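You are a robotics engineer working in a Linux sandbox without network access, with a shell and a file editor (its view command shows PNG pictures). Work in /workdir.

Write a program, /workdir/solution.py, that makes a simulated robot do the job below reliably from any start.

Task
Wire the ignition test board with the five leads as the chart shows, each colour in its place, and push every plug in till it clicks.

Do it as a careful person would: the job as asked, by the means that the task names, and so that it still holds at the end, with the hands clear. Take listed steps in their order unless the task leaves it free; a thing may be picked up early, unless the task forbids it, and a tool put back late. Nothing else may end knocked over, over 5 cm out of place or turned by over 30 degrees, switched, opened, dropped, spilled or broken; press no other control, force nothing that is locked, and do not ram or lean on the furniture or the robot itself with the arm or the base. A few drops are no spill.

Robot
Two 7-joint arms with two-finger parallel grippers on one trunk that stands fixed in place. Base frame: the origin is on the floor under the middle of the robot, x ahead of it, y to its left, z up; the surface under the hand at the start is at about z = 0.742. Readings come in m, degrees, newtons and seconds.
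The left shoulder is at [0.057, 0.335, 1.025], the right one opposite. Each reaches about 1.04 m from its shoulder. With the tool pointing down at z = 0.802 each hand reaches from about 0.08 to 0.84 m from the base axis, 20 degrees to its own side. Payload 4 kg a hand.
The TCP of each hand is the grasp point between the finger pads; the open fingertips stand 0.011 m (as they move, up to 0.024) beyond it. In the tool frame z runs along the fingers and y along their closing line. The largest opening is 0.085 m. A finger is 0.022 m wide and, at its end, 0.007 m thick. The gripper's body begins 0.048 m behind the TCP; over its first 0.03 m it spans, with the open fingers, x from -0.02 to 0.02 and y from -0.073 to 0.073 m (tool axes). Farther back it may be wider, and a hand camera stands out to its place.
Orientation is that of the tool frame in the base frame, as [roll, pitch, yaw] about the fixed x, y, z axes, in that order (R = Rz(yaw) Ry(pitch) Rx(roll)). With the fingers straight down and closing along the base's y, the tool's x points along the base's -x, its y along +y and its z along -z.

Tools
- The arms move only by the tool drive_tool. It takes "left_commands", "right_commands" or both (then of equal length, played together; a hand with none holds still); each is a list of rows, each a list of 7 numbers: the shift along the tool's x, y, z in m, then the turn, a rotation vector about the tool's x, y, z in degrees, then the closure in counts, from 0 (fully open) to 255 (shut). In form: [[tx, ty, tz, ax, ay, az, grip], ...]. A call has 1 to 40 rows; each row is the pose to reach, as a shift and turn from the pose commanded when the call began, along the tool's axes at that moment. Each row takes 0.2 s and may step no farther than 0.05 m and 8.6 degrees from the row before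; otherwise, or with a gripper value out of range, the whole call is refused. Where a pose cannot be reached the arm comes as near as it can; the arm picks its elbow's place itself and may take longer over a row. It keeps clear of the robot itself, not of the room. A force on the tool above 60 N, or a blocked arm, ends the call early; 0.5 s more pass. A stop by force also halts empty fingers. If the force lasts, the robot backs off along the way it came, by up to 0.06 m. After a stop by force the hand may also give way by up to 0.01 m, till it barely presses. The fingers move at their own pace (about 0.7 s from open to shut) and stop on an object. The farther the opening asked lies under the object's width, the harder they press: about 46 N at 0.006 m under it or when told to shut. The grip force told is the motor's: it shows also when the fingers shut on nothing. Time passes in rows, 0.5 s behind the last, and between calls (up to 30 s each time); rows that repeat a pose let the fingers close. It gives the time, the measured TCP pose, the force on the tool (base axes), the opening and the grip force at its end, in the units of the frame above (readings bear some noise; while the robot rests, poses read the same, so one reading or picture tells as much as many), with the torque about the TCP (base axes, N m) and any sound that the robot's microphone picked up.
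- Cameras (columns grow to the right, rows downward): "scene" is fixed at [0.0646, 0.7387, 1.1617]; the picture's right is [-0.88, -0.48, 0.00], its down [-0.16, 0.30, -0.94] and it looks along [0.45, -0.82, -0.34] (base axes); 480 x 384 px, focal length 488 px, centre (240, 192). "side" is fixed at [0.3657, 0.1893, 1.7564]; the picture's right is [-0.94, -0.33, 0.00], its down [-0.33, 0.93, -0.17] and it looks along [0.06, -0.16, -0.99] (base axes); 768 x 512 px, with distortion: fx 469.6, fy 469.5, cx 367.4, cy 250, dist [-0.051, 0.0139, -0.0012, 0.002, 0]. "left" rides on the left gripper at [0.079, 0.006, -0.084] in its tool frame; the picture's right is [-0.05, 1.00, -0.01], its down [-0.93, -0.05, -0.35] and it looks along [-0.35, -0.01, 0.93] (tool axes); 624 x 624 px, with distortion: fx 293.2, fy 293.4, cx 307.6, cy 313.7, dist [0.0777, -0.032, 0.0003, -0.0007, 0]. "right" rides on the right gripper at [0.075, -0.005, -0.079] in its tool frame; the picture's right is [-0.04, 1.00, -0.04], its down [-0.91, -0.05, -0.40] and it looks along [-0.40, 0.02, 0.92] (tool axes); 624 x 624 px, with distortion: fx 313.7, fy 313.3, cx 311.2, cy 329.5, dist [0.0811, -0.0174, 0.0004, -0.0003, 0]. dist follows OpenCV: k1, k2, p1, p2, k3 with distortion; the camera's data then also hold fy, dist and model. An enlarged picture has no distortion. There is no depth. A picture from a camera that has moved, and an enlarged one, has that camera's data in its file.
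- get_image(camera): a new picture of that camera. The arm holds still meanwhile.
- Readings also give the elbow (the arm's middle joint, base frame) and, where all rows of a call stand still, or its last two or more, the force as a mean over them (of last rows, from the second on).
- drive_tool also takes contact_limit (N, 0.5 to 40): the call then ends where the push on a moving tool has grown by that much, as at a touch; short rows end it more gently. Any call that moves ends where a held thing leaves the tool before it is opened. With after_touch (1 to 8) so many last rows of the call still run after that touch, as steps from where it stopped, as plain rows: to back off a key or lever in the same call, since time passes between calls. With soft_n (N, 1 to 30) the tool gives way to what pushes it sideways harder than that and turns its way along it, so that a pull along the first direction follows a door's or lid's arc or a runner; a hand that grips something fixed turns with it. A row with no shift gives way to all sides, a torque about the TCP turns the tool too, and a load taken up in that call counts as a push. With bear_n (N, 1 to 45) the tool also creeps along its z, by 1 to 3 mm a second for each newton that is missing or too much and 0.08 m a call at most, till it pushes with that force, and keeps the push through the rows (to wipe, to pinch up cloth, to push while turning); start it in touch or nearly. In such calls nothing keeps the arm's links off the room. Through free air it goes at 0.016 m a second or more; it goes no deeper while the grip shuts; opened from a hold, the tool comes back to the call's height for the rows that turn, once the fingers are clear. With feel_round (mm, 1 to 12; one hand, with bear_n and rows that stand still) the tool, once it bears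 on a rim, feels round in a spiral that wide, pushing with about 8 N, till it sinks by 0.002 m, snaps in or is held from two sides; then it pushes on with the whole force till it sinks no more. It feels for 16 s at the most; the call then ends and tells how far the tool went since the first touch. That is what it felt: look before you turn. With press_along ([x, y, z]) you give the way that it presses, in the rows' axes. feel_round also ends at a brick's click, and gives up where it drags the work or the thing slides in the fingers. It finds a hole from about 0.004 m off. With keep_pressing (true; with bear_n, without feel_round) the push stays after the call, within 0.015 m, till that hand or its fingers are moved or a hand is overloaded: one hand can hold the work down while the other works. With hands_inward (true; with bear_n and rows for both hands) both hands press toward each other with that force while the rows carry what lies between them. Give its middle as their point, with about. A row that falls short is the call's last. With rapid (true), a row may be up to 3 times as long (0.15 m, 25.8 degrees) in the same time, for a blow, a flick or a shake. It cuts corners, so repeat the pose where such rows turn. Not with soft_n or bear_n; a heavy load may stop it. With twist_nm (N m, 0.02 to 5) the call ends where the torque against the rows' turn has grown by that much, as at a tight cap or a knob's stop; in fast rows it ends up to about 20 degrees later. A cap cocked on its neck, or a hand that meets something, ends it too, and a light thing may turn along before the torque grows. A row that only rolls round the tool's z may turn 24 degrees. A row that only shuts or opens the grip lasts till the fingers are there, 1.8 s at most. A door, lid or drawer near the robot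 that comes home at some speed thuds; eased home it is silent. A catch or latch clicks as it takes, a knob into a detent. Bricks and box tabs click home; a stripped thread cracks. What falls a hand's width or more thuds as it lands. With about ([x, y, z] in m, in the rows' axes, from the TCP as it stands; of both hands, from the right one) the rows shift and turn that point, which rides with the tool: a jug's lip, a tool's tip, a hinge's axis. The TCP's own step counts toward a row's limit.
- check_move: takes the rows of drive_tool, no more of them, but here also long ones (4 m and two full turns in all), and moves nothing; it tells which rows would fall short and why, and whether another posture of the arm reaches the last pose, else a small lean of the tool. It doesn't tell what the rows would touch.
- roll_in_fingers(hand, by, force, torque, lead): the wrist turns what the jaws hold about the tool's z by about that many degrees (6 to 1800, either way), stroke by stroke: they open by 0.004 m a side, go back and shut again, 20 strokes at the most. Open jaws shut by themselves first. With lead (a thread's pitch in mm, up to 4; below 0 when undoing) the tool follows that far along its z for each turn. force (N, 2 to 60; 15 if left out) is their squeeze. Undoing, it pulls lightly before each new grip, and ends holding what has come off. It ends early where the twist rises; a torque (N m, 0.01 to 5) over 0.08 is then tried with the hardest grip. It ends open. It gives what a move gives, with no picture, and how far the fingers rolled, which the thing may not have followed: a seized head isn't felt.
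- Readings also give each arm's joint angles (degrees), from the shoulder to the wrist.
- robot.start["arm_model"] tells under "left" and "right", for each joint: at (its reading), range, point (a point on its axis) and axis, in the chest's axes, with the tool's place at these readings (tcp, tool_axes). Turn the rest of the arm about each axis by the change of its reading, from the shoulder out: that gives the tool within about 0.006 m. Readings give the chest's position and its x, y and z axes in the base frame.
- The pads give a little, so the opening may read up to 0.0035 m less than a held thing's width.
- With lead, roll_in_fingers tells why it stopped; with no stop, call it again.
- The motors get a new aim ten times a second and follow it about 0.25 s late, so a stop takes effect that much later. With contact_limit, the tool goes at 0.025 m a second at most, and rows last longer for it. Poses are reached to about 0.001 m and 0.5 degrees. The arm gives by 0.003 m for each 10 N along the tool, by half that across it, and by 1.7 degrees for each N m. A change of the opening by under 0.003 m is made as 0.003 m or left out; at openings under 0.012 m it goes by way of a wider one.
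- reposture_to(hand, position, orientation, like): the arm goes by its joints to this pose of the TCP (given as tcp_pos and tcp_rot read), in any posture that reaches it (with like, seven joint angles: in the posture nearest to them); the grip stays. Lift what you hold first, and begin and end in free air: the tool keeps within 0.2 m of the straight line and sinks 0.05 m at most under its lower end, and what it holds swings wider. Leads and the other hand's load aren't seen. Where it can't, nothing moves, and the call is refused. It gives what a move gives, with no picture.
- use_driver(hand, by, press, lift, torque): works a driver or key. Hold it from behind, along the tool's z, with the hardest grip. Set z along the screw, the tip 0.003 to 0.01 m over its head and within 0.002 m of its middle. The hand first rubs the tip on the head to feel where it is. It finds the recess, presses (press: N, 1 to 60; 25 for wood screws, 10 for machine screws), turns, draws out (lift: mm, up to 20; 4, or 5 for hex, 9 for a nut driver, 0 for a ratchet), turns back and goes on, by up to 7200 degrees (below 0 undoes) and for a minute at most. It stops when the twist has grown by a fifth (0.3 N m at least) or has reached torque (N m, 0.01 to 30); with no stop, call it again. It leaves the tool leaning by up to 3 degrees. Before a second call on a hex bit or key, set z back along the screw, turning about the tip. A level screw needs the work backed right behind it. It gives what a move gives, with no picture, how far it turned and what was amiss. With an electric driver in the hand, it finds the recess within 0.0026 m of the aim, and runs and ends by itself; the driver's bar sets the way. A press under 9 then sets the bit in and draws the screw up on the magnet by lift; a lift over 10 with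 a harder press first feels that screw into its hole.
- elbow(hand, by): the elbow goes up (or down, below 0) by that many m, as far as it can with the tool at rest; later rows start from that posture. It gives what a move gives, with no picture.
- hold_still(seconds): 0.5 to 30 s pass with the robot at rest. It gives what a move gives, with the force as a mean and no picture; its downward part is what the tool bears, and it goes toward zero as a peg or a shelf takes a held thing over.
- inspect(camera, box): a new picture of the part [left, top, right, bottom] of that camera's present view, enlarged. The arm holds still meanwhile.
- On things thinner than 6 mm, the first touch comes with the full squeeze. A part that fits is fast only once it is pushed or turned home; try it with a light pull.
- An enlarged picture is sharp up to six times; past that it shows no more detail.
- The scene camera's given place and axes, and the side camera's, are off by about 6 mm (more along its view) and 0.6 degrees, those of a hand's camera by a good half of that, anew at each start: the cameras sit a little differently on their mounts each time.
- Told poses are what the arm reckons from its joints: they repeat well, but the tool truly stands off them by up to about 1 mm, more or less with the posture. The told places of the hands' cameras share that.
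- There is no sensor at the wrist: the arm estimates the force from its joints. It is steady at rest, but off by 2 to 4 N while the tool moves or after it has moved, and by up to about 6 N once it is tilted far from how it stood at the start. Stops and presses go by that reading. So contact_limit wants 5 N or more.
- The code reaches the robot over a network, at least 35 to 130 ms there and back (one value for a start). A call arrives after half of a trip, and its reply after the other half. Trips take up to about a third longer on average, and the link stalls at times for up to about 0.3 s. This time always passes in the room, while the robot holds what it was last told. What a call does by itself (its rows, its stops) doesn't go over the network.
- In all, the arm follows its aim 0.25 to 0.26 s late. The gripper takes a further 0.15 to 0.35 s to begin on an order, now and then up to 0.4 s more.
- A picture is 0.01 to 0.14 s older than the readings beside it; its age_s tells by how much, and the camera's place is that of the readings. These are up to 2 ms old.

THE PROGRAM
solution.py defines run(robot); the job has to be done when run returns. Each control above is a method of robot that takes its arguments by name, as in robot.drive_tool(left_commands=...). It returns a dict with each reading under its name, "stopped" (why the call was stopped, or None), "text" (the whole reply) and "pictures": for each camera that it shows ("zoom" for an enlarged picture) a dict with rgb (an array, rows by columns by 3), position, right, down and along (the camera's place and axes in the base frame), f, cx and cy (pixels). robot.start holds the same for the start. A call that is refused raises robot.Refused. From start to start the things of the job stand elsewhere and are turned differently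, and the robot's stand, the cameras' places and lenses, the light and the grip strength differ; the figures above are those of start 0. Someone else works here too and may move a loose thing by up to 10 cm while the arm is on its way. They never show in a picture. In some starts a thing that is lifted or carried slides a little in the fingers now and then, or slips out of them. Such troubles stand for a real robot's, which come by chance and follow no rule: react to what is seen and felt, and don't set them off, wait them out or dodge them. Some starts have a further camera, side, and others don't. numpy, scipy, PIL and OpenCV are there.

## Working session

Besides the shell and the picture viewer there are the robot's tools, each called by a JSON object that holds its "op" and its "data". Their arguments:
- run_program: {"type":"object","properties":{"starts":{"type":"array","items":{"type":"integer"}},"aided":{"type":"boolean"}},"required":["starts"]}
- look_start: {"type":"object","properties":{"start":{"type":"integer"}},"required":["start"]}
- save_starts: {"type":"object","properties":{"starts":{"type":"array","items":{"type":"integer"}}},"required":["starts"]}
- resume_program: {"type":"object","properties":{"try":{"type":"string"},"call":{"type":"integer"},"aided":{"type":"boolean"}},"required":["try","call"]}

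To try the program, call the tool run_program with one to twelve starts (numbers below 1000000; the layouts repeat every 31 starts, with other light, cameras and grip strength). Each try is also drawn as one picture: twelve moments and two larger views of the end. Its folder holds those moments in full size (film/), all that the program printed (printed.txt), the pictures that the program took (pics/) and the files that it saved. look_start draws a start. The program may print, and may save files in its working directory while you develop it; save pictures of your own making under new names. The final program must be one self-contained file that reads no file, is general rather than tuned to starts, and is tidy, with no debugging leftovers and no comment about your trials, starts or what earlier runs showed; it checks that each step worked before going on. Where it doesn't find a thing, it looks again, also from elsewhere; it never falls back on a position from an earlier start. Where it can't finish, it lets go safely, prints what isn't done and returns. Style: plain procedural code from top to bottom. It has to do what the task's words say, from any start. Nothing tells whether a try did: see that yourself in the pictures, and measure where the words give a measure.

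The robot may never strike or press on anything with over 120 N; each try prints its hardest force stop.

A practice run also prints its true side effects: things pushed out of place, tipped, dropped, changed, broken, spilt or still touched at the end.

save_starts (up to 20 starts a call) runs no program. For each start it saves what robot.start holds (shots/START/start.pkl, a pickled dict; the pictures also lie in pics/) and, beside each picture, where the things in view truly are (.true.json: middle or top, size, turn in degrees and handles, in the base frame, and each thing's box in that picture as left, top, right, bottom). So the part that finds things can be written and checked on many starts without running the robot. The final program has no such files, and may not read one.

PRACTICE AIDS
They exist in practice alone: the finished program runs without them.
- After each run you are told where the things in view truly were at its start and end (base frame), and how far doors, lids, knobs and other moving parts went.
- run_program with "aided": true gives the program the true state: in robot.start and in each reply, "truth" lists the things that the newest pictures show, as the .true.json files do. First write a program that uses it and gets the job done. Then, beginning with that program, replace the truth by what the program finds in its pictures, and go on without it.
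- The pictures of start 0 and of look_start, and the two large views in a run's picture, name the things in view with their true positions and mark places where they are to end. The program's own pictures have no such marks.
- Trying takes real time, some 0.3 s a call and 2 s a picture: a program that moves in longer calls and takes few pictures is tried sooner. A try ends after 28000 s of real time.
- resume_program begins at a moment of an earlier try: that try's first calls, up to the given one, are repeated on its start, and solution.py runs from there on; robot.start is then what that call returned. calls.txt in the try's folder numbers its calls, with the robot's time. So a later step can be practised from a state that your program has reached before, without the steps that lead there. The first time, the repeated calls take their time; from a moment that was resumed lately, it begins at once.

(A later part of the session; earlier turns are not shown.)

```bash
cd /workdir && ls runs/051_start16 && cat > dev/row.py <<'E'
import sys,re,numpy as np
S=np.array([260,190,120,80,40,0,-40,-95,-135,-190,-230])/1000
want=dict(zip([0,1,2,3,5,6,7,8,9,10],"yellow blue yellow blue green orange orange red green red".split()))
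for line in sys.stdin:
    if not line.strip(): continue
    name=line.split(':')[0]
    P=[(m[0],np.array([float(v) for v in m[1].split(',')])) for m in re.findall(r'(\w+) plug middle \[([^\]]*)\]',line)]
    P.sort(key=lambda p:-p[1][1])
    ok=[p[0] for p in P]==list(want.values())
    X=np.array([p[1] for p in P]); s=S[list(want)]
    A=np.c_[s,np.ones(10)]; c=np.linalg.lstsq(A,X,rcond=None)[0]; r=X-A@c
    d=c[0]/np.linalg.norm(c[0]); n=np.array([d[1],-d[0],0])
    print(name,'order',ok,'size %.3f'%np.linalg.norm(c[0]),'in mm',np.round(r@n*1000,1),'max other %.1f'%(1000*max(abs(r@d).max(),abs(r[:,2]).max())))
E
python3 dev/row.py <<'E'
16: red plug middle [0.69, -0.34, 0.759], turned -86.0 degrees; red plug middle [0.697, -0.431, 0.759], turned -86.0 degrees; orange lead middle [0.581, -0.287, 0.745]; orange plug middle [0.689, -0.301, 0.759], turned -87.0 degrees; orange plug middle [0.685, -0.248, 0.759], turned -86.0 degrees; green lead middle [0.6, -0.306, 0.747]; green plug middle [0.694, -0.392, 0.759], turned -87.0 degrees; green plug middle [0.683, -0.21, 0.759], turned -86.0 degrees; blue lead middle [0.569, -0.079, 0.756]; blue plug middle [0.677, -0.132, 0.759], turned -87.0 degrees; blue plug middle [0.671, -0.027, 0.759], turned 85.0 degrees; yellow lead middle [0.574, -0.029, 0.742]; yellow plug middle [0.675, -0.094, 0.759], turned -87.0 degrees; yellow plug middle [0.666, 0.041, 0.759]
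17: red plug middle [0.594, -0.23, 0.774], turned -106.0 degrees; red plug middle [0.608, -0.137, 0.774], turned -98.0 degrees; orange lead middle [0.506, -0.068, 0.758]; orange plug middle [0.622, -0.043, 0.774], turned -99.0 degrees; orange plug middle [0.614, -0.097, 0.774], turned -98.0 degrees; green lead middle [0.511, -0.08, 0.757]; green plug middle [0.628, -0.004, 0.774], turned -98.0 degrees; green plug middle [0.6, -0.191, 0.774], turned -99.0 degrees; blue lead middle [0.544, 0.148, 0.768]; blue plug middle [0.64, 0.075, 0.774], turned -99.0 degrees; blue plug middle [0.656, 0.183, 0.773], turned 78.0 degrees; yellow lead middle [0.563, 0.197, 0.758]; yellow plug middle [0.646, 0.114, 0.774], turned -99.0 degrees; yellow plug middle [0.667, 0.251, 0.774]
18: red plug middle [0.735, -0.193, 0.763], turned -77.0 degrees; red plug middle [0.754, -0.281, 0.763], turned -77.0 degrees; orange lead middle [0.617, -0.154, 0.746]; orange plug middle [0.725, -0.157, 0.763], turned -77.0 degrees; orange plug middle [0.715, -0.106, 0.763], turned -77.0 degrees; green lead middle [0.683, -0.171, 0.765]; green plug middle [0.747, -0.244, 0.763], turned 103.0 degrees; green plug middle [0.706, -0.069, 0.763], turned -77.0 degrees; blue lead middle [0.58, 0.034, 0.747]; blue plug middle [0.689, 0.005, 0.763], turned -77.0 degrees; blue plug middle [0.664, 0.106, 0.763], turned -77.0 degrees; yellow lead middle [0.564, 0.096, 0.762]; yellow plug middle [0.649, 0.171, 0.763], turned -77.0 degrees; yellow plug middle [0.68, 0.042, 0.762]
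19: red plug middle [0.651, -0.425, 0.768], turned -102.0 degrees; red plug middle [0.67, -0.337, 0.768], turned -102.0 degrees; orange lead middle [0.582, -0.251, 0.75]; orange plug middle [0.678, -0.299, 0.769], turned -103.0 degrees; orange plug middle [0.689, -0.248, 0.769], turned -102.0 degrees; green lead middle [0.598, -0.294, 0.764]; green plug middle [0.659, -0.388, 0.768], turned -102.0 degrees; green plug middle [0.698, -0.211, 0.769], turned -102.0 degrees; blue lead middle [0.633, -0.061, 0.753]; blue plug middle [0.714, -0.136, 0.768], turned -103.0 degrees; blue plug middle [0.736, -0.033, 0.768], turned -102.0 degrees; yellow lead middle [0.645, -0.015, 0.751]; yellow plug middle [0.722, -0.098, 0.768], turned -103.0 degrees; yellow plug middle [0.751, 0.032, 0.768]
20: red plug middle [0.561, -0.253, 0.775], turned -95.0 degrees; red plug middle [0.569, -0.156, 0.775], turned -94.0 degrees; orange lead middle [0.461, -0.078, 0.757]; orange plug middle [0.575, -0.059, 0.775], turned -95.0 degrees; orange plug middle [0.572, -0.115, 0.775], turned -94.0 degrees; green lead middle [0.476, -0.1, 0.767]; green plug middle [0.579, -0.018, 0.775], turned 165.0 degrees; green plug middle [0.564, -0.212, 0.775], turned 85.0 degrees; blue lead middle [0.48, 0.115, 0.758]; blue plug middle [0.595, 0.176, 0.775], turned -94.0 degrees; blue plug middle [0.586, 0.064, 0.775], turned -95.0 degrees; yellow lead middle [0.486, 0.178, 0.757]; yellow plug middle [0.601, 0.248, 0.775], turned -95.0 degrees; yellow plug middle [0.589, 0.105, 0.775]
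E
head -30 runs/051_start16/calls.txt; wc runs/051_start16/calls.txt
```

```text
calls.txt
film
film.png
pics
printed.txt
solution.py
16 order True size 0.965 in mm [-0.3  0.3  0.  -0.4  0.5  0.1  0.6 -0.9 -0.2  0.2] max other 0.6
17 order True size 0.994 in mm [ 0.4 -0.3  0.1 -0.  -0.1 -0.2 -0.   0.   0.2  0.1] max other 0.7
18 order True size 0.947 in mm [-0.5 -0.7  0.4  0.7  0.4  0.8 -1.1  0.5  0.5 -1.1] max other 0.8
19 order True size 0.956 in mm [ 0.4 -0.4 -0.2  0.1  0.5 -0.4 -0.3 -0.   0.1  0.2] max other 0.7
20 order True size 1.025 in mm [ 0.4  0.2 -0.2  0.1 -0.4 -1.2  0.3  0.6  0.   0.3] max other 0.3
1 0.1 s get_image
2 0.2 s get_image
3 12.3 s reposture_to
4 26.2 s reposture_to
5 26.3 s inspect
6 26.4 s inspect
7 27.5 s inspect
8 27.6 s inspect
9 28.5 s check_move
10 29.9 s drive_tool
11 30.0 s check_move
12 33.1 s drive_tool
13 33.1 s inspect
14 33.2 s inspect
15 33.3 s inspect
16 33.6 s check_move
17 35.7 s drive_tool
18 35.8 s inspect
19 37.9 s drive_tool
20 38.0 s inspect
21 39.5 s drive_tool
22 39.7 s inspect
23 39.8 s check_move
24 44.3 s drive_tool
25 44.4 s check_move
26 46.9 s drive_tool
27 47.0 s inspect
28 48.3 s drive_tool
29 48.4 s inspect
30 49.9 s drive_tool
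 1029  4116 23271 runs/051_start16/calls.txt
```

View /workdir/runs/051_start16/film.png

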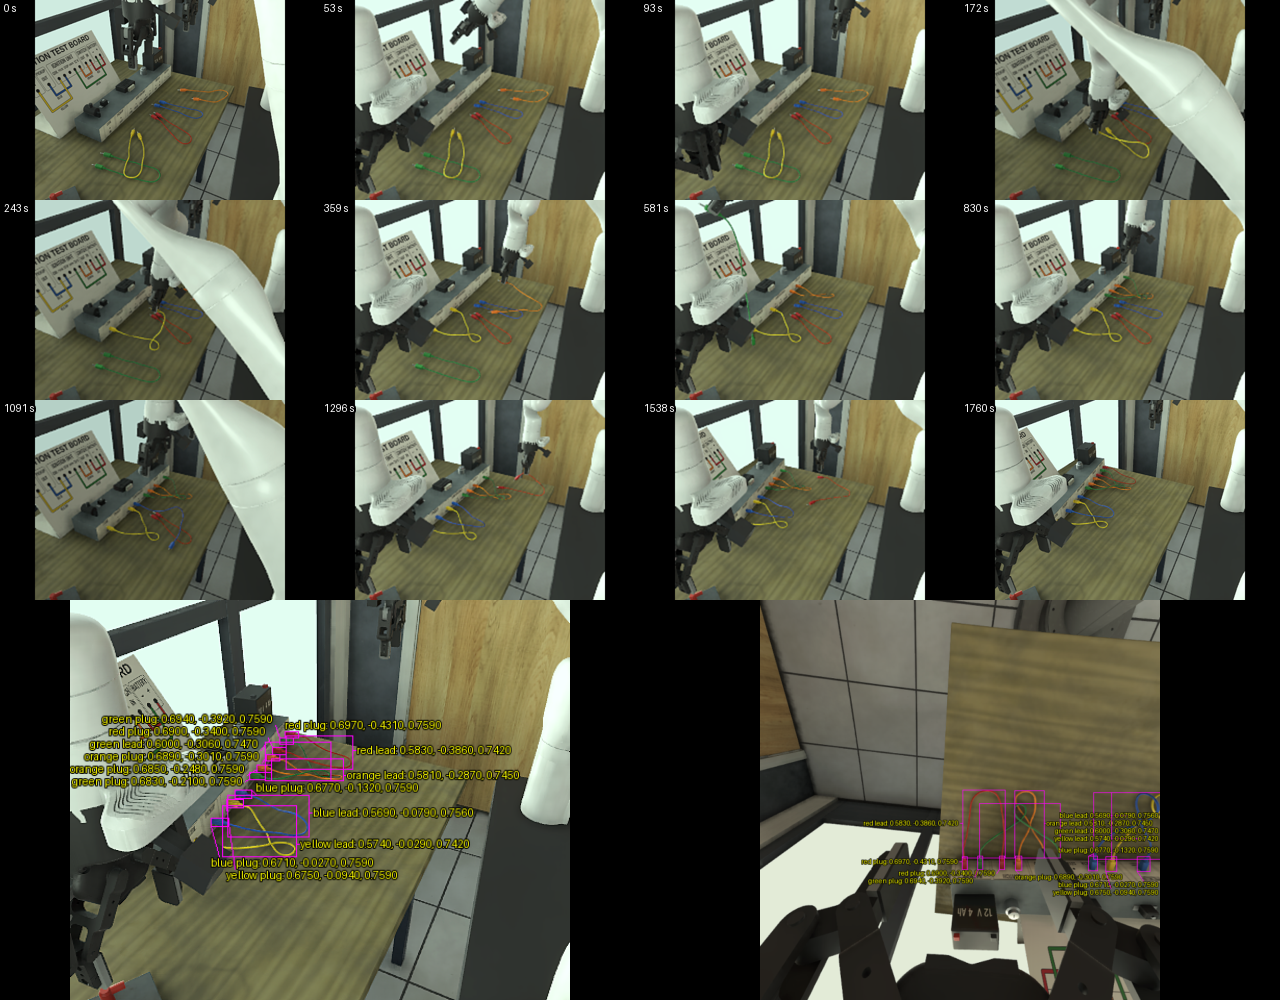

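View /workdir/runs/051_start18/film.png

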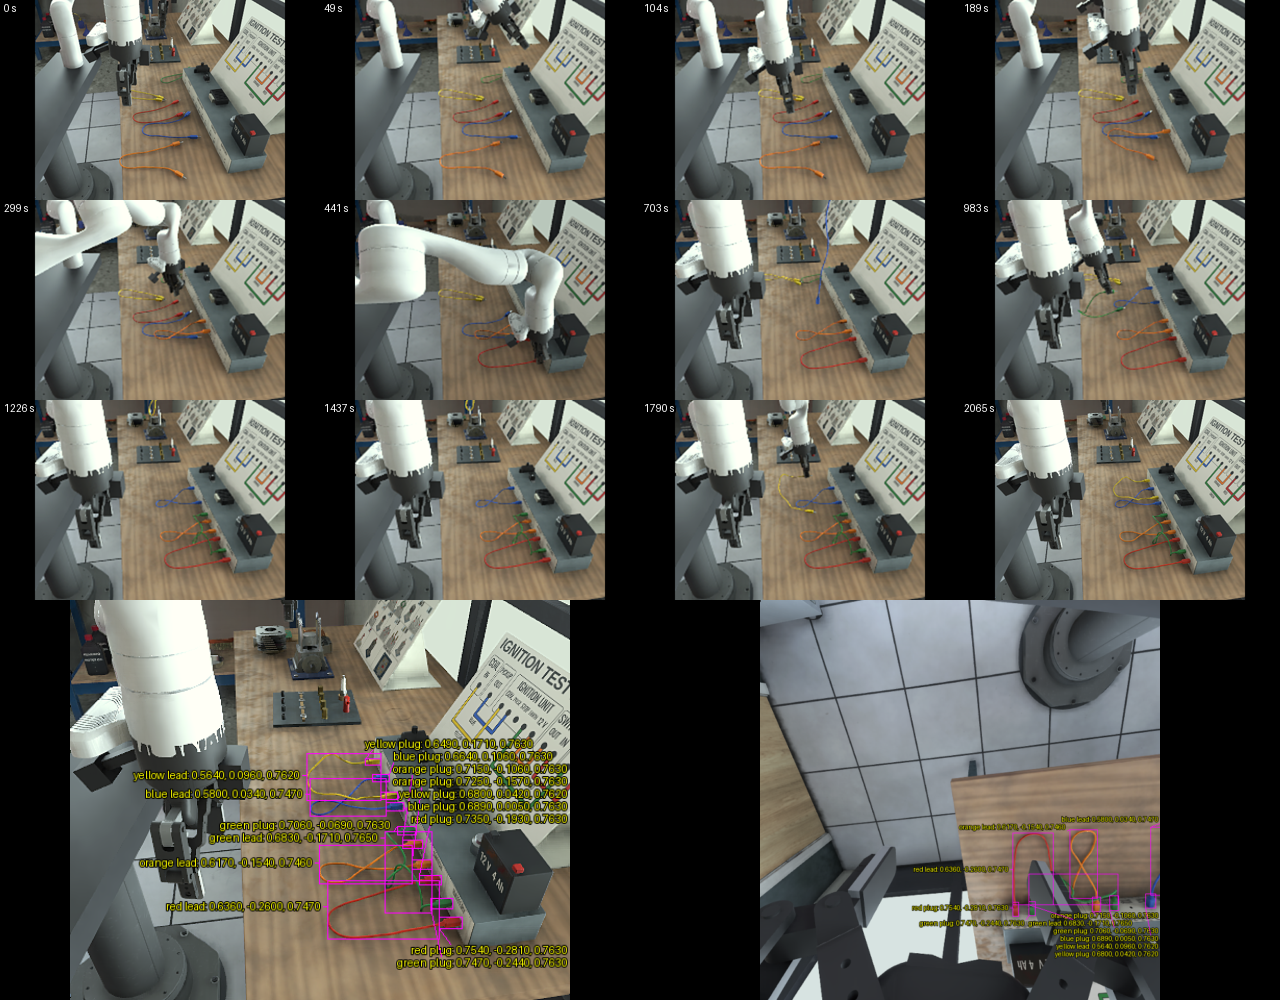

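View /workdir/runs/051_start19/film.png

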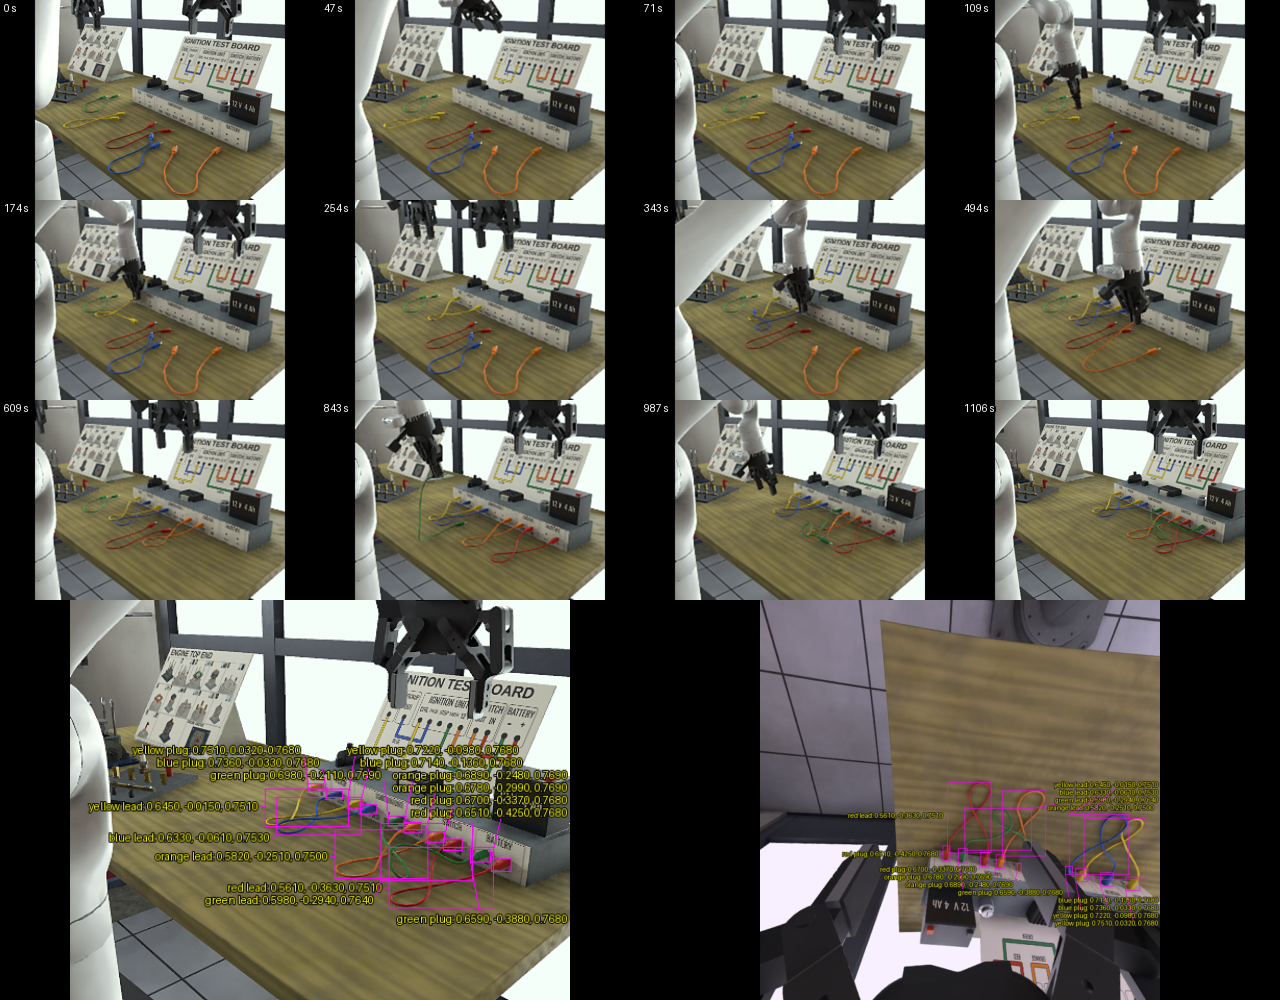

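{"op": "run_program", "data": {"starts": [21,22,23,24,25]}}

```text
start 21: the program ran to its end; ended at 1939 s after 1264 calls; force stops 0; side effects: none; picture: runs/052_start21/film.png
truly, at the start (base frame, m): red lead middle [0.362, 0.011, 0.735]; red plug middle [0.469, -0.046, 0.737], turned -137.0 degrees; red plug middle [0.435, -0.062, 0.737], turned -110.0 degrees; orange lead middle [0.334, -0.254, 0.734]; orange plug middle [0.443, -0.273, 0.737], turned -114.0 degrees; orange plug middle [0.439, -0.234, 0.737], turned -83.0 degrees; green lead middle [0.276, 0.192, 0.733]; green plug middle [0.384, 0.198, 0.737], turned -85.0 degrees; green plug middle [0.392, 0.17, 0.737], turned -87.0 degrees; blue lead middle [0.358, -0.17, 0.733]; blue plug middle [0.45, -0.185, 0.737], turned -121.0 degrees; blue plug middle [0.474, -0.226, 0.737], turned -117.0 degrees; yellow lead middle [0.397, 0.05, 0.733]; yellow plug middle [0.478, 0.13, 0.737], turned -69.0 degrees; yellow plug middle [0.529, 0.028, 0.737], turned -91.0 degrees; ignition test board middle [0.605, -0.108, 0.806], turned -95.0 degrees
truly, at the end (base frame, m): red lead middle [0.357, -0.221, 0.743]; red plug middle [0.478, -0.229, 0.759], turned -118.0 degrees; red plug middle [0.435, -0.308, 0.759], turned -119.0 degrees; orange lead middle [0.41, -0.137, 0.741]; orange plug middle [0.496, -0.196, 0.759], turned -119.0 degrees; orange plug middle [0.52, -0.15, 0.759], turned -118.0 degrees; green lead middle [0.407, -0.155, 0.754]; green plug middle [0.453, -0.274, 0.759], turned 133.0 degrees; green plug middle [0.539, -0.118, 0.759], turned -118.0 degrees; blue lead middle [0.526, 0.05, 0.746]; blue plug middle [0.623, 0.04, 0.759], turned 64.0 degrees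; blue plug middle [0.575, -0.051, 0.759], turned 61.0 degrees; yellow lead middle [0.527, 0.09, 0.743]; yellow plug middle [0.655, 0.098, 0.759], turned -118.0 degrees; yellow plug middle [0.591, -0.018, 0.759], turned -119.0 degrees; dowel sleeve middle [0.415, 0.423, 0.749], turned -47.0 degrees
10 of 10 plugs are home.

start 22: the program ran to its end; ended at 1213 s after 698 calls; force stops 0; side effects: none; picture: runs/052_start22/film.png
truly, at the start (base frame, m): red lead middle [0.345, 0.063, 0.743]; red plug middle [0.455, 0.047, 0.743], turned -89.0 degrees; red plug middle [0.431, -0.016, 0.743], turned -132.0 degrees; orange lead middle [0.279, -0.268, 0.74]; orange plug middle [0.343, -0.165, 0.743], turned -6.0 degrees; orange plug middle [0.369, -0.226, 0.743], turned -31.0 degrees; green lead middle [0.26, 0.246, 0.74]; green plug middle [0.36, 0.329, 0.743], turned -84.0 degrees; green plug middle [0.379, 0.193, 0.743], turned -80.0 degrees; blue lead middle [0.342, -0.091, 0.74]; blue plug middle [0.44, -0.065, 0.743], turned -59.0 degrees; blue plug middle [0.461, -0.078, 0.743], turned -74.0 degrees; yellow lead middle [0.312, 0.098, 0.74]; yellow plug middle [0.409, 0.164, 0.743], turned -68.0 degrees; yellow plug middle [0.428, 0.116, 0.744], turned -70.0 degrees; ignition test board middle [0.594, 0.06, 0.817], turned -89.0 degrees
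truly, at the end (base frame, m): red lead middle [0.428, -0.156, 0.756]; red plug middle [0.532, -0.196, 0.767], turned -102.0 degrees; red plug middle [0.53, -0.101, 0.767], turned -89.0 degrees; orange lead middle [0.431, -0.002, 0.752]; orange plug middle [0.529, -0.061, 0.767], turned -89.0 degrees; orange plug middle [0.528, -0.006, 0.767], turned -89.0 degrees; green lead middle [0.426, -0.062, 0.749]; green plug middle [0.527, 0.034, 0.767], turned -89.0 degrees; green plug middle [0.531, -0.156, 0.767], turned -89.0 degrees; blue lead middle [0.424, 0.141, 0.753]; blue plug middle [0.525, 0.113, 0.768], turned 91.0 degrees; blue plug middle [0.523, 0.224, 0.767], turned 91.0 degrees; yellow lead middle [0.414, 0.223, 0.749]; yellow plug middle [0.522, 0.293, 0.767], turned -89.0 degrees; yellow plug middle [0.525, 0.154, 0.767], turned -89.0 degrees; plug cap middle [0.475, 0.501, 0.769], turned -123.0 degrees
10 of 10 plugs are home.

start 23: the program ran to its end; ended at 1155 s after 647 calls; force stops 0; side effects: none; picture: runs/052_start23/film.png
truly, at the start (base frame, m): red lead middle [0.386, 0.023, 0.752]; red plug middle [0.488, 0.081, 0.755], turned -71.0 degrees; red plug middle [0.503, 0.032, 0.755], turned -76.0 degrees; orange lead middle [0.393, -0.242, 0.751]; orange plug middle [0.488, -0.191, 0.755], turned -90.0 degrees; orange plug middle [0.507, -0.21, 0.755], turned -61.0 degrees; green lead middle [0.355, 0.342, 0.751]; green plug middle [0.414, 0.394, 0.755], turned -90.0 degrees; green plug middle [0.49, 0.376, 0.755], turned -57.0 degrees; blue lead middle [0.396, -0.058, 0.751]; blue plug middle [0.474, -0.014, 0.755], turned -115.0 degrees; blue plug middle [0.529, -0.062, 0.755], turned -101.0 degrees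; yellow lead middle [0.381, 0.094, 0.753]; yellow plug middle [0.465, 0.181, 0.755], turned -57.0 degrees; yellow plug middle [0.487, 0.134, 0.755], turned -63.0 degrees; ignition test board middle [0.634, 0.084, 0.831], turned -80.0 degrees
truly, at the end (base frame, m): red lead middle [0.556, -0.157, 0.77]; red plug middle [0.605, -0.187, 0.78], turned 111.0 degrees; red plug middle [0.589, -0.091, 0.78], turned -81.0 degrees; orange lead middle [0.471, -0.04, 0.763]; orange plug middle [0.582, -0.05, 0.78], turned -81.0 degrees; orange plug middle [0.573, 0.006, 0.78], turned -80.0 degrees; green lead middle [0.486, -0.054, 0.782]; green plug middle [0.598, -0.146, 0.78], turned 99.0 degrees; green plug middle [0.566, 0.046, 0.78], turned -80.0 degrees; blue lead middle [0.435, 0.156, 0.766]; blue plug middle [0.533, 0.239, 0.78], turned -80.0 degrees; blue plug middle [0.552, 0.128, 0.78], turned -80.0 degrees; yellow lead middle [0.429, 0.232, 0.77]; yellow plug middle [0.521, 0.31, 0.78], turned -80.0 degrees; yellow plug middle [0.545, 0.168, 0.78], turned 99.0 degrees; head washer middle [0.367, 0.548, 0.767], turned -58.0 degrees
10 of 10 plugs are home.

start 24: the program ran to its end; ended at 1073 s after 618 calls; force stops 0; side effects: none; picture: runs/052_start24/film.png
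truly, at the start (base frame, m): red lead middle [0.429, 0.062, 0.741]; red plug middle [0.49, 0.093, 0.745], turned -109.0 degrees; red plug middle [0.568, 0.074, 0.745], turned -61.0 degrees; orange lead middle [0.383, -0.226, 0.741]; orange plug middle [0.498, -0.207, 0.745], turned -105.0 degrees; orange plug middle [0.492, -0.273, 0.745], turned -93.0 degrees; green lead middle [0.367, 0.21, 0.741]; green plug middle [0.454, 0.27, 0.745], turned -74.0 degrees; green plug middle [0.488, 0.237, 0.745], turned -81.0 degrees; blue lead middle [0.43, -0.021, 0.742]; blue plug middle [0.534, -0.014, 0.745], turned -117.0 degrees; blue plug middle [0.524, -0.127, 0.745], turned -129.0 degrees; yellow lead middle [0.368, 0.138, 0.741]; yellow plug middle [0.458, 0.214, 0.745], turned -59.0 degrees; yellow plug middle [0.488, 0.137, 0.745], turned -92.0 degrees; ignition test board middle [0.642, 0.014, 0.817], turned -96.0 degrees
truly, at the end (base frame, m): red lead middle [0.438, -0.174, 0.749]; red plug middle [0.554, -0.135, 0.768], turned -97.0 degrees; red plug middle [0.543, -0.229, 0.768], turned -96.0 degrees; orange lead middle [0.455, -0.067, 0.752]; orange plug middle [0.558, -0.096, 0.768], turned -97.0 degrees; orange plug middle [0.564, -0.042, 0.768], turned -97.0 degrees; green lead middle [0.455, -0.085, 0.75]; green plug middle [0.569, -0.003, 0.768], turned -96.0 degrees; green plug middle [0.548, -0.189, 0.768], turned -97.0 degrees; blue lead middle [0.486, 0.138, 0.751]; blue plug middle [0.578, 0.076, 0.768], turned -97.0 degrees; blue plug middle [0.59, 0.184, 0.768], turned -96.0 degrees; yellow lead middle [0.482, 0.2, 0.752]; yellow plug middle [0.598, 0.253, 0.768], turned -96.0 degrees; yellow plug middle [0.582, 0.115, 0.768], turned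 -97.0 degrees; long head nut middle [0.487, 0.499, 0.762], turned -104.0 degrees
10 of 10 plugs are home.

start 25: the program ran to its end; ended at 1086 s after 612 calls; force stops 0; side effects: none; picture: runs/052_start25/film.png
truly, at the start (base frame, m): red lead middle [0.334, 0.121, 0.733]; red plug middle [0.452, 0.153, 0.737], turned -102.0 degrees; red plug middle [0.44, 0.111, 0.737], turned -77.0 degrees; orange lead middle [0.4, -0.153, 0.736]; orange plug middle [0.479, -0.092, 0.737], turned -72.0 degrees; orange plug middle [0.535, -0.163, 0.737], turned -65.0 degrees; green lead middle [0.388, 0.353, 0.733]; green plug middle [0.463, 0.441, 0.737], turned -42.0 degrees; green plug middle [0.492, 0.41, 0.737], turned -55.0 degrees; blue lead middle [0.404, -0.049, 0.734]; blue plug middle [0.486, 0.039, 0.737], turned -58.0 degrees; blue plug middle [0.513, -0.006, 0.737], turned -57.0 degrees; yellow lead middle [0.387, 0.25, 0.733]; yellow plug middle [0.487, 0.351, 0.737], turned -58.0 degrees; yellow plug middle [0.489, 0.245, 0.737], turned -54.0 degrees; plug cap middle [0.432, 0.63, 0.762], turned -116.0 degrees
truly, at the end (base frame, m): red lead middle [0.493, -0.106, 0.745]; red plug middle [0.602, -0.146, 0.762], turned -80.0 degrees; red plug middle [0.584, -0.049, 0.762], turned -80.0 degrees; orange lead middle [0.47, 0.018, 0.745]; orange plug middle [0.566, 0.049, 0.762], turned 123.0 degrees; orange plug middle [0.577, -0.008, 0.762], turned 81.0 degrees; green lead middle [0.475, -0.025, 0.743]; green plug middle [0.559, 0.09, 0.762], turned -79.0 degrees; green plug middle [0.595, -0.105, 0.762], turned -80.0 degrees; blue lead middle [0.424, 0.207, 0.744]; blue plug middle [0.524, 0.285, 0.762], turned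 -80.0 degrees; blue plug middle [0.544, 0.172, 0.762], turned -80.0 degrees; yellow lead middle [0.416, 0.266, 0.743]; yellow plug middle [0.511, 0.357, 0.762], turned -80.0 degrees; yellow plug middle [0.537, 0.213, 0.762], turned -80.0 degrees; plug cap middle [0.432, 0.63, 0.762], turned -116.0 degrees
10 of 10 plugs are home.
```

```bash
cd /workdir && python3 dev/row.py <<'E'
21: red plug middle [0.478, -0.229, 0.759], red plug middle [0.435, -0.308, 0.759], orange plug middle [0.496, -0.196, 0.759], orange plug middle [0.52, -0.15, 0.759], green plug middle [0.453, -0.274, 0.759], green plug middle [0.539, -0.118, 0.759], blue plug middle [0.623, 0.04, 0.759], blue plug middle [0.575, -0.051, 0.759], yellow plug middle [0.655, 0.098, 0.759], yellow plug middle [0.591, -0.018, 0.759]
22: red plug middle [0.532, -0.196, 0.767], red plug middle [0.53, -0.101, 0.767], orange plug middle [0.529, -0.061, 0.767], orange plug middle [0.528, -0.006, 0.767], green plug middle [0.527, 0.034, 0.767], green plug middle [0.531, -0.156, 0.767], blue plug middle [0.525, 0.113, 0.768], blue plug middle [0.523, 0.224, 0.767], yellow plug middle [0.522, 0.293, 0.767], yellow plug middle [0.525, 0.154, 0.767]
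23: red plug middle [0.605, -0.187, 0.78], red plug middle [0.589, -0.091, 0.78], orange plug middle [0.582, -0.05, 0.78], orange plug middle [0.573, 0.006, 0.78], green plug middle [0.598, -0.146, 0.78], green plug middle [0.566, 0.046, 0.78], blue plug middle [0.533, 0.239, 0.78], blue plug middle [0.552, 0.128, 0.78], yellow plug middle [0.521, 0.31, 0.78], yellow plug middle [0.545, 0.168, 0.78]
24: red plug middle [0.554, -0.135, 0.768], red plug middle [0.543, -0.229, 0.768], orange plug middle [0.558, -0.096, 0.768], orange plug middle [0.564, -0.042, 0.768], green plug middle [0.569, -0.003, 0.768], green plug middle [0.548, -0.189, 0.768], blue plug middle [0.578, 0.076, 0.768], blue plug middle [0.59, 0.184, 0.768], yellow plug middle [0.598, 0.253, 0.768], yellow plug middle [0.582, 0.115, 0.768]
25: red plug middle [0.602, -0.146, 0.762], red plug middle [0.584, -0.049, 0.762], orange plug middle [0.566, 0.049, 0.762], orange plug middle [0.577, -0.008, 0.762], green plug middle [0.559, 0.09, 0.762], green plug middle [0.595, -0.105, 0.762], blue plug middle [0.524, 0.285, 0.762], blue plug middle [0.544, 0.172, 0.762], yellow plug middle [0.511, 0.357, 0.762], yellow plug middle [0.537, 0.213, 0.762]
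E
```

```text
21 order True size 0.941 in mm [ 0.2 -0.4 -0.9  0.7  1.  -0.5  0.3  0.1 -0.4 -0.1] max other 0.5
22 order True size 0.999 in mm [ 0.2 -0.2  0.4 -0.5 -0.1  0.1 -0.1  0.1 -0.   0.1] max other 0.9
23 order True size 1.029 in mm [-0.1 -0.1 -0.1  0.1  0.2  0.5 -0.   0.1 -0.2 -0.2] max other 0.5
24 order True size 0.989 in mm [ 0.1 -0.  -0.2  0.2  0.2 -0.4 -0.2  0.2  0.3 -0.1] max other 0.4
25 order True size 1.043 in mm [ 0.2  0.2  0.1 -0.3 -0.1 -0.6  0.1 -0.3  0.5  0.1] max other 0.4
```

View /workdir/runs/052_start21/film.png

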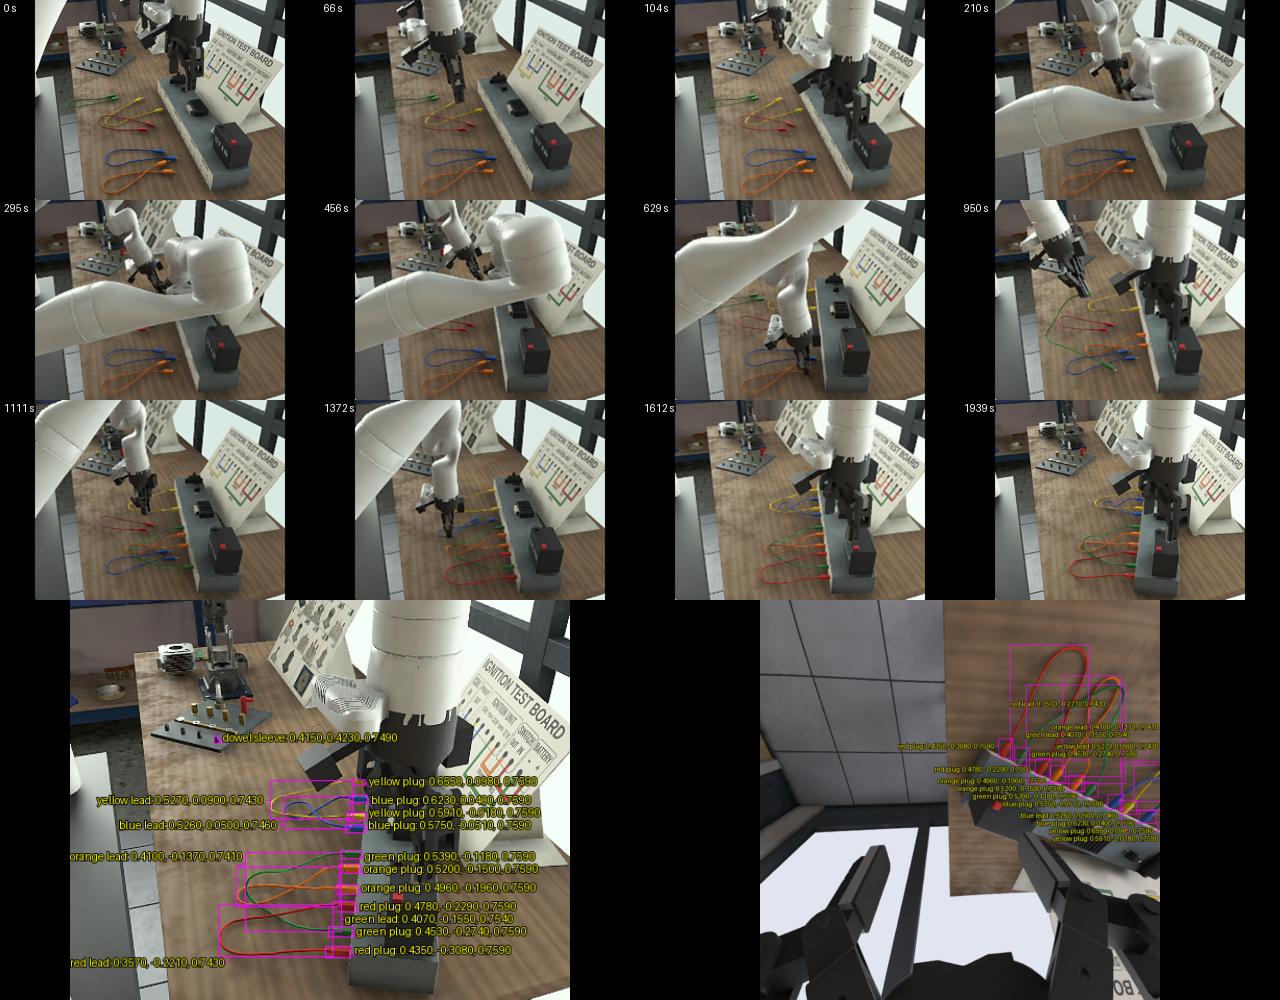

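View /workdir/runs/052_start23/film.png

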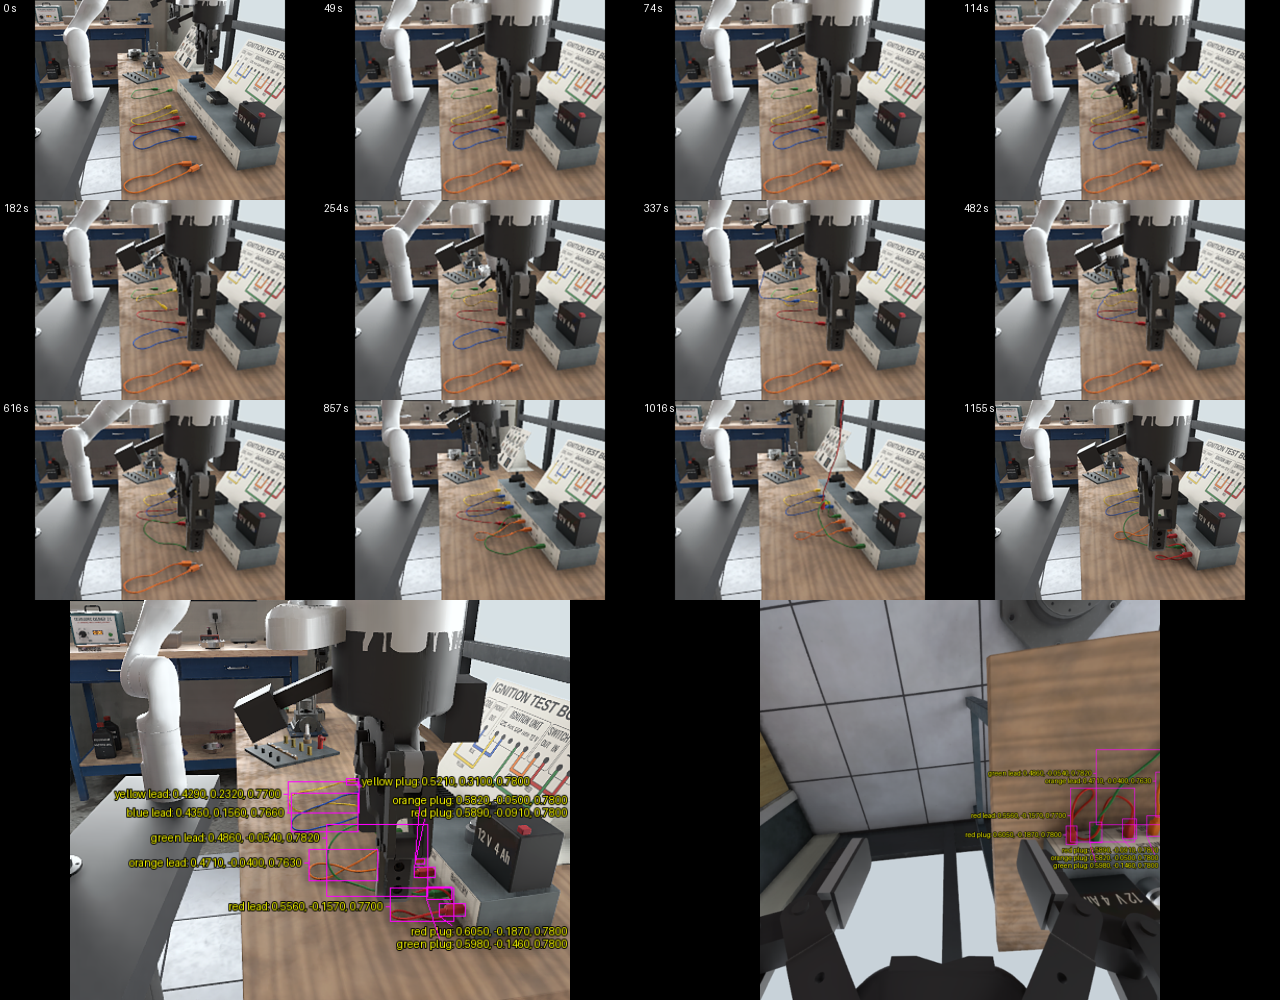

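```bash
cd /workdir && cp solution.py dev/solution_v10_final_10of10.py && cat test.sh t/lim.py dev/wrap.py dev/lg.sh && ./test.sh t/lim.py && grep -n "#DEV" src/60_insert.py
```

```text
#!/bin/bash
# ./test.sh t/x.py : solution = src + test main + wrap
cd /workdir; cat src/*.py $1 dev/wrap.py > solution.py; cat src/*.py dev/wrap.py > dev/sol.py; python3 -m py_compile solution.py
python3 dev/names.py solution.py


_work = work_on
def work_on(job, colour):
    _DBG['n'] = _DBG.get('n', 0) + 1
    if _DBG['n'] > LIMIT: raise StopIteration
    _work(job, colour)
_wire = wire
def wire(job):
    try: _wire(job)
    except StopIteration: log('LIMIT')
LIMIT = 34


import pickle, time, types, traceback
_LOG = []
_CALLS = []
_DBG = {}
def log(*a):
    with np.printoptions(precision=4, suppress=True, linewidth=200):
        _LOG.append('[%d] ' % len(_CALLS) + ' '.join('%.4f' % x if isinstance(x, (float, np.floating)) else str(x) for x in a))
def truth():
    for c in reversed(_CALLS):
        if isinstance(c[2], dict) and c[2].get('pictures') and c[2].get('truth'): return c[2]['truth']
    return []
def _strip(r):
    return {k: ({c: {a: b for a, b in p.items() if a != 'rgb'} for c, p in v.items()} if k == 'pictures' else v) for k, v in r.items()}
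_run = run
def run(robot):
    def wrapped(name):
        def call(**kw):
            try:
                r = getattr(robot, name)(**kw)
            except robot.Refused as e:
                _CALLS.append((name, kw, 'refused ' + str(e))); log('REFUSED', name, str(e)[:200]); raise
            snap = pickle.dumps({k: v for k, v in _DBG.get('job', {}).items() if k not in ('robot', 'reading', 'camera', 'scene', 'pads')})
            _CALLS.append((name, kw, _strip(r), snap))
            if r.get('stopped'): log('stop', r['stopped'][:110])
            if r.get('heard'): log('heard', r['heard'])
            if name == 'check_move' and 'fall short' in r['text']: log(r['text'][:200])
            return r
        return call
    proxy = types.SimpleNamespace(start=robot.start, Refused=robot.Refused, **{n: wrapped(n) for n in ('drive_tool', 'get_image', 'inspect', 'check_move', 'reposture_to', 'hold_still', 'elbow')})
    t0 = time.process_time()
    try:
        _run(proxy)
    except Exception:
        log(traceback.format_exc()); raise
    finally:
        log('cpu', time.process_time() - t0)
        if not _DBG.get('replay'):
            open('log.txt', 'w').write('\n'.join(_LOG) + '\n')
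            pickle.dump((_strip(robot.start), _CALLS), open('calls.pkl', 'wb'))
#!/bin/bash
# dev/lg.sh RUN from to  (call numbers)
awk -v a=${2:-0} -v b=${3:-99999} '{n=substr($1,2)+0} n>=a && n<=b' /workdir/runs/$1/log.txt | grep -v "] push \|] truth${4:+\\|$4}" | sed "s/array(//g; s/np.float64//g; s/  */ /g; s/stopped in row//; s/the force on the tool changed by as much.*/limit/; s/'//g; s/\(\.[0-9][0-9][0-9]\)[0-9]*/\1/g; s/\([1-9][0-9]*\.[0-9]\)[0-9]*/\1/g" | cut -c1-170
40:    log('socket', [int(k) for _, _, k in sightings], (job['board'] - board) * [1000, 1000, 1000, 1, 0], np.abs(hole_errors(job['board'], sightings)).max())  #DEV
74:            log('touched', stopped, (pose_of(job, hand)[0] - point) * 1000)  #DEV
90:    log('holding', force, force_of(job, hand) @ frame(job['board'][3]))  #DEV
146:        log('push %.1f' % (depth * 1000), np.round((force_of(job, hand) - idle) @ frame(job['board'][3]), 1))  #DEV
168:    log('entered', place[0], place[1:], force_of(job, hand) - idle)  #DEV
182:            log('felt', pin_place(job, hand, pin, socket)[0])  #DEV
189:            log('gives way', socket, force, job['hold'])  #DEV
199:    log('eased', pin_place(job, hand, pin, socket)[0], (force_of(job, hand) - idle) @ frame(job['board'][3]))  #DEV
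224:    log('slid', slid, seen['support'], lean_of(seen))  #DEV
293:    log('seat', socket, (best['pose'][:3] - middle) @ frame(board[3]) * 1000, best['pose'][3:], best['support'])  #DEV
```

{"op": "run_program", "data": {"starts": [21,18], "aided": true}}

```text
start 21: the simulator could not run this start; take another

start 18: the simulator could not run this start; take another
```

```bash
cd /workdir && ls runs | tail -8; df -h . /tmp; du -sh runs; ls runs/053* 2>/dev/null
```

```text
051_start20
052_start21
052_start22
052_start23
052_start24
052_start25
053_start18
053_start21
Filesystem      Size  Used Avail Use% Mounted on
/dev/vda        252G   14G   68G  17% /
/dev/vda        252G   14G   68G  17% /
12G	runs
runs/053_start18:
pics
printed.txt
solution.py

runs/053_start21:
pics
printed.txt
solution.py
```

```bash
cd /workdir && cat runs/053_start*/printed.txt; ls runs/053_start21/pics | wc -l; ls runs/053_start18/pics | wc -l; ls -la --time-style=full-iso runs/053_start21/pics | tail -3; ls -la --time-style=full-iso runs/053_start18/pics | tail -3; free -g; ps aux --sort=-%mem | head -5
```

```text
70
90
-rw-r--r-- 1 agent agent 453183 1970-01-01 00:00:00.000000000 +0000 107_zoom.png
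-rw-r--r-- 1 agent agent    197 1970-01-01 00:00:00.000000000 +0000 109_zoom.json
-rw-r--r-- 1 agent agent 450796 1970-01-01 00:00:00.000000000 +0000 109_zoom.png
-rw-r--r-- 1 agent agent 493434 1970-01-01 00:00:00.000000000 +0000 145_zoom.png
-rw-r--r-- 1 agent agent    197 1970-01-01 00:00:00.000000000 +0000 147_zoom.json
-rw-r--r-- 1 agent agent 571026 1970-01-01 00:00:00.000000000 +0000 147_zoom.png
               total        used        free      shared  buff/cache   available
Mem:               3           0           3           0           0           3
Swap:              0           0           0
USER       PID %CPU %MEM    VSZ   RSS TTY      STAT START   TIME COMMAND
root         1  0.5  0.3  67700 14304 ?        S<Ll Jan04   8:38 /process_api --firecracker-init --addr 0.0.0.0:2024 --max-ws-buffer-size 32768 --block-local-connections --log-vsock-port 5002 --control-vsock-port 5001 --listen-vsock-port 2024 --tcp-readiness-only --auth-required
agent      451  0.0  0.1   6196  5228 ?        Ss   Jan04   0:01 bash /dev/fd/3
agent    14284  0.0  0.1   7112  4240 ?        R    20:53   0:00 ps aux --sort=-%mem
```

```bash
cd /workdir && md5sum solution.py dev/solution_v10_final_10of10.py runs/052_start25/solution.py && ls runs | tail -3 && tail -5 solution.py
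```

```text
e78f02d0b6665ebc238b6b6593789c89  solution.py
89a1daa7df626e1d8250f694fdf133bc  dev/solution_v10_final_10of10.py
89a1daa7df626e1d8250f694fdf133bc  runs/052_start25/solution.py
052_start25
053_start18
053_start21
    finally:
        log('cpu', time.process_time() - t0)
        if not _DBG.get('replay'):
            open('log.txt', 'w').write('\n'.join(_LOG) + '\n')
            pickle.dump((_strip(robot.start), _CALLS), open('calls.pkl', 'wb'))
```

{"op": "run_program", "data": {"starts": [52,49], "aided": true}}

```text
start 52: the program ran to its end; ended at 1184 s after 710 calls; force stops 0; side effects: none; picture: runs/054_start52/film.png
truly, at the start (base frame, m): red lead middle [0.362, 0.01, 0.735]; red plug middle [0.468, -0.046, 0.737], turned -136.0 degrees; red plug middle [0.435, -0.062, 0.737], turned -111.0 degrees; orange lead middle [0.333, -0.254, 0.734]; orange plug middle [0.443, -0.273, 0.737], turned -113.0 degrees; orange plug middle [0.439, -0.234, 0.737], turned -83.0 degrees; green lead middle [0.276, 0.192, 0.733]; green plug middle [0.384, 0.198, 0.737], turned -84.0 degrees; green plug middle [0.391, 0.17, 0.737], turned -87.0 degrees; blue lead middle [0.357, -0.17, 0.733]; blue plug middle [0.45, -0.185, 0.737], turned -120.0 degrees; blue plug middle [0.474, -0.225, 0.737], turned -115.0 degrees; yellow lead middle [0.397, 0.05, 0.733]; yellow plug middle [0.478, 0.13, 0.737], turned -69.0 degrees; yellow plug middle [0.529, 0.028, 0.737], turned -91.0 degrees; ignition test board middle [0.605, -0.108, 0.806], turned -95.0 degrees
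truly, at the end (base frame, m): red lead middle [0.418, -0.291, 0.744]; red plug middle [0.532, -0.254, 0.759], turned -95.0 degrees; red plug middle [0.525, -0.343, 0.759], turned -95.0 degrees; orange lead middle [0.428, -0.182, 0.743]; orange plug middle [0.541, -0.165, 0.759], turned -95.0 degrees; orange plug middle [0.536, -0.217, 0.759], turned -95.0 degrees; green lead middle [0.433, -0.205, 0.743]; green plug middle [0.544, -0.128, 0.759], turned -95.0 degrees; green plug middle [0.528, -0.306, 0.759], turned -95.0 degrees; blue lead middle [0.454, 0.011, 0.754]; blue plug middle [0.551, -0.053, 0.759], turned -95.0 degrees; blue plug middle [0.56, 0.05, 0.759], turned 14.0 degrees; yellow lead middle [0.451, 0.06, 0.742]; yellow plug middle [0.565, 0.116, 0.759], turned -95.0 degrees; yellow plug middle [0.554, -0.015, 0.759], turned -95.0 degrees; dowel sleeve middle [0.415, 0.423, 0.749], turned -47.0 degrees
10 of 10 plugs are home.

start 49: the program ran to its end; ended at 1116 s after 624 calls; force stops 0; side effects: none; picture: runs/054_start49/film.png
truly, at the start (base frame, m): red lead middle [0.507, -0.05, 0.737]; red plug middle [0.599, 0.038, 0.74], turned -52.0 degrees; red plug middle [0.615, -0.042, 0.74], turned -58.0 degrees; orange lead middle [0.5, -0.269, 0.737]; orange plug middle [0.602, -0.197, 0.74], turned -66.0 degrees; orange plug middle [0.611, -0.322, 0.74], turned -122.0 degrees; green lead middle [0.593, 0.245, 0.738]; green plug middle [0.691, 0.298, 0.741], turned -71.0 degrees; green plug middle [0.664, 0.321, 0.74], turned -16.0 degrees; blue lead middle [0.552, -0.125, 0.737]; blue plug middle [0.646, -0.036, 0.74], turned -38.0 degrees; blue plug middle [0.664, -0.163, 0.74], turned -87.0 degrees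; yellow lead middle [0.422, 0.083, 0.737]; yellow plug middle [0.534, 0.063, 0.74], turned -120.0 degrees; yellow plug middle [0.527, 0.047, 0.74], turned -97.0 degrees; ignition test board middle [0.748, -0.027, 0.81], turned -76.0 degrees
truly, at the end (base frame, m): red lead middle [0.62, -0.244, 0.752]; red plug middle [0.718, -0.19, 0.763], turned -77.0 degrees; red plug middle [0.74, -0.277, 0.763], turned -76.0 degrees; orange lead middle [0.599, -0.145, 0.745]; orange plug middle [0.709, -0.153, 0.763], turned -76.0 degrees; orange plug middle [0.697, -0.103, 0.763], turned -76.0 degrees; green lead middle [0.629, -0.191, 0.758]; green plug middle [0.688, -0.066, 0.763], turned 104.0 degrees; green plug middle [0.731, -0.241, 0.763], turned -65.0 degrees; blue lead middle [0.559, 0.04, 0.756]; blue plug middle [0.67, 0.008, 0.763], turned -76.0 degrees; blue plug middle [0.645, 0.109, 0.763], turned -61.0 degrees; yellow lead middle [0.547, 0.081, 0.756]; yellow plug middle [0.661, 0.045, 0.763], turned -160.0 degrees; yellow plug middle [0.628, 0.173, 0.763], turned -76.0 degrees; head washer middle [0.463, 0.406, 0.753], turned -82.0 degrees
10 of 10 plugs are home.
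```

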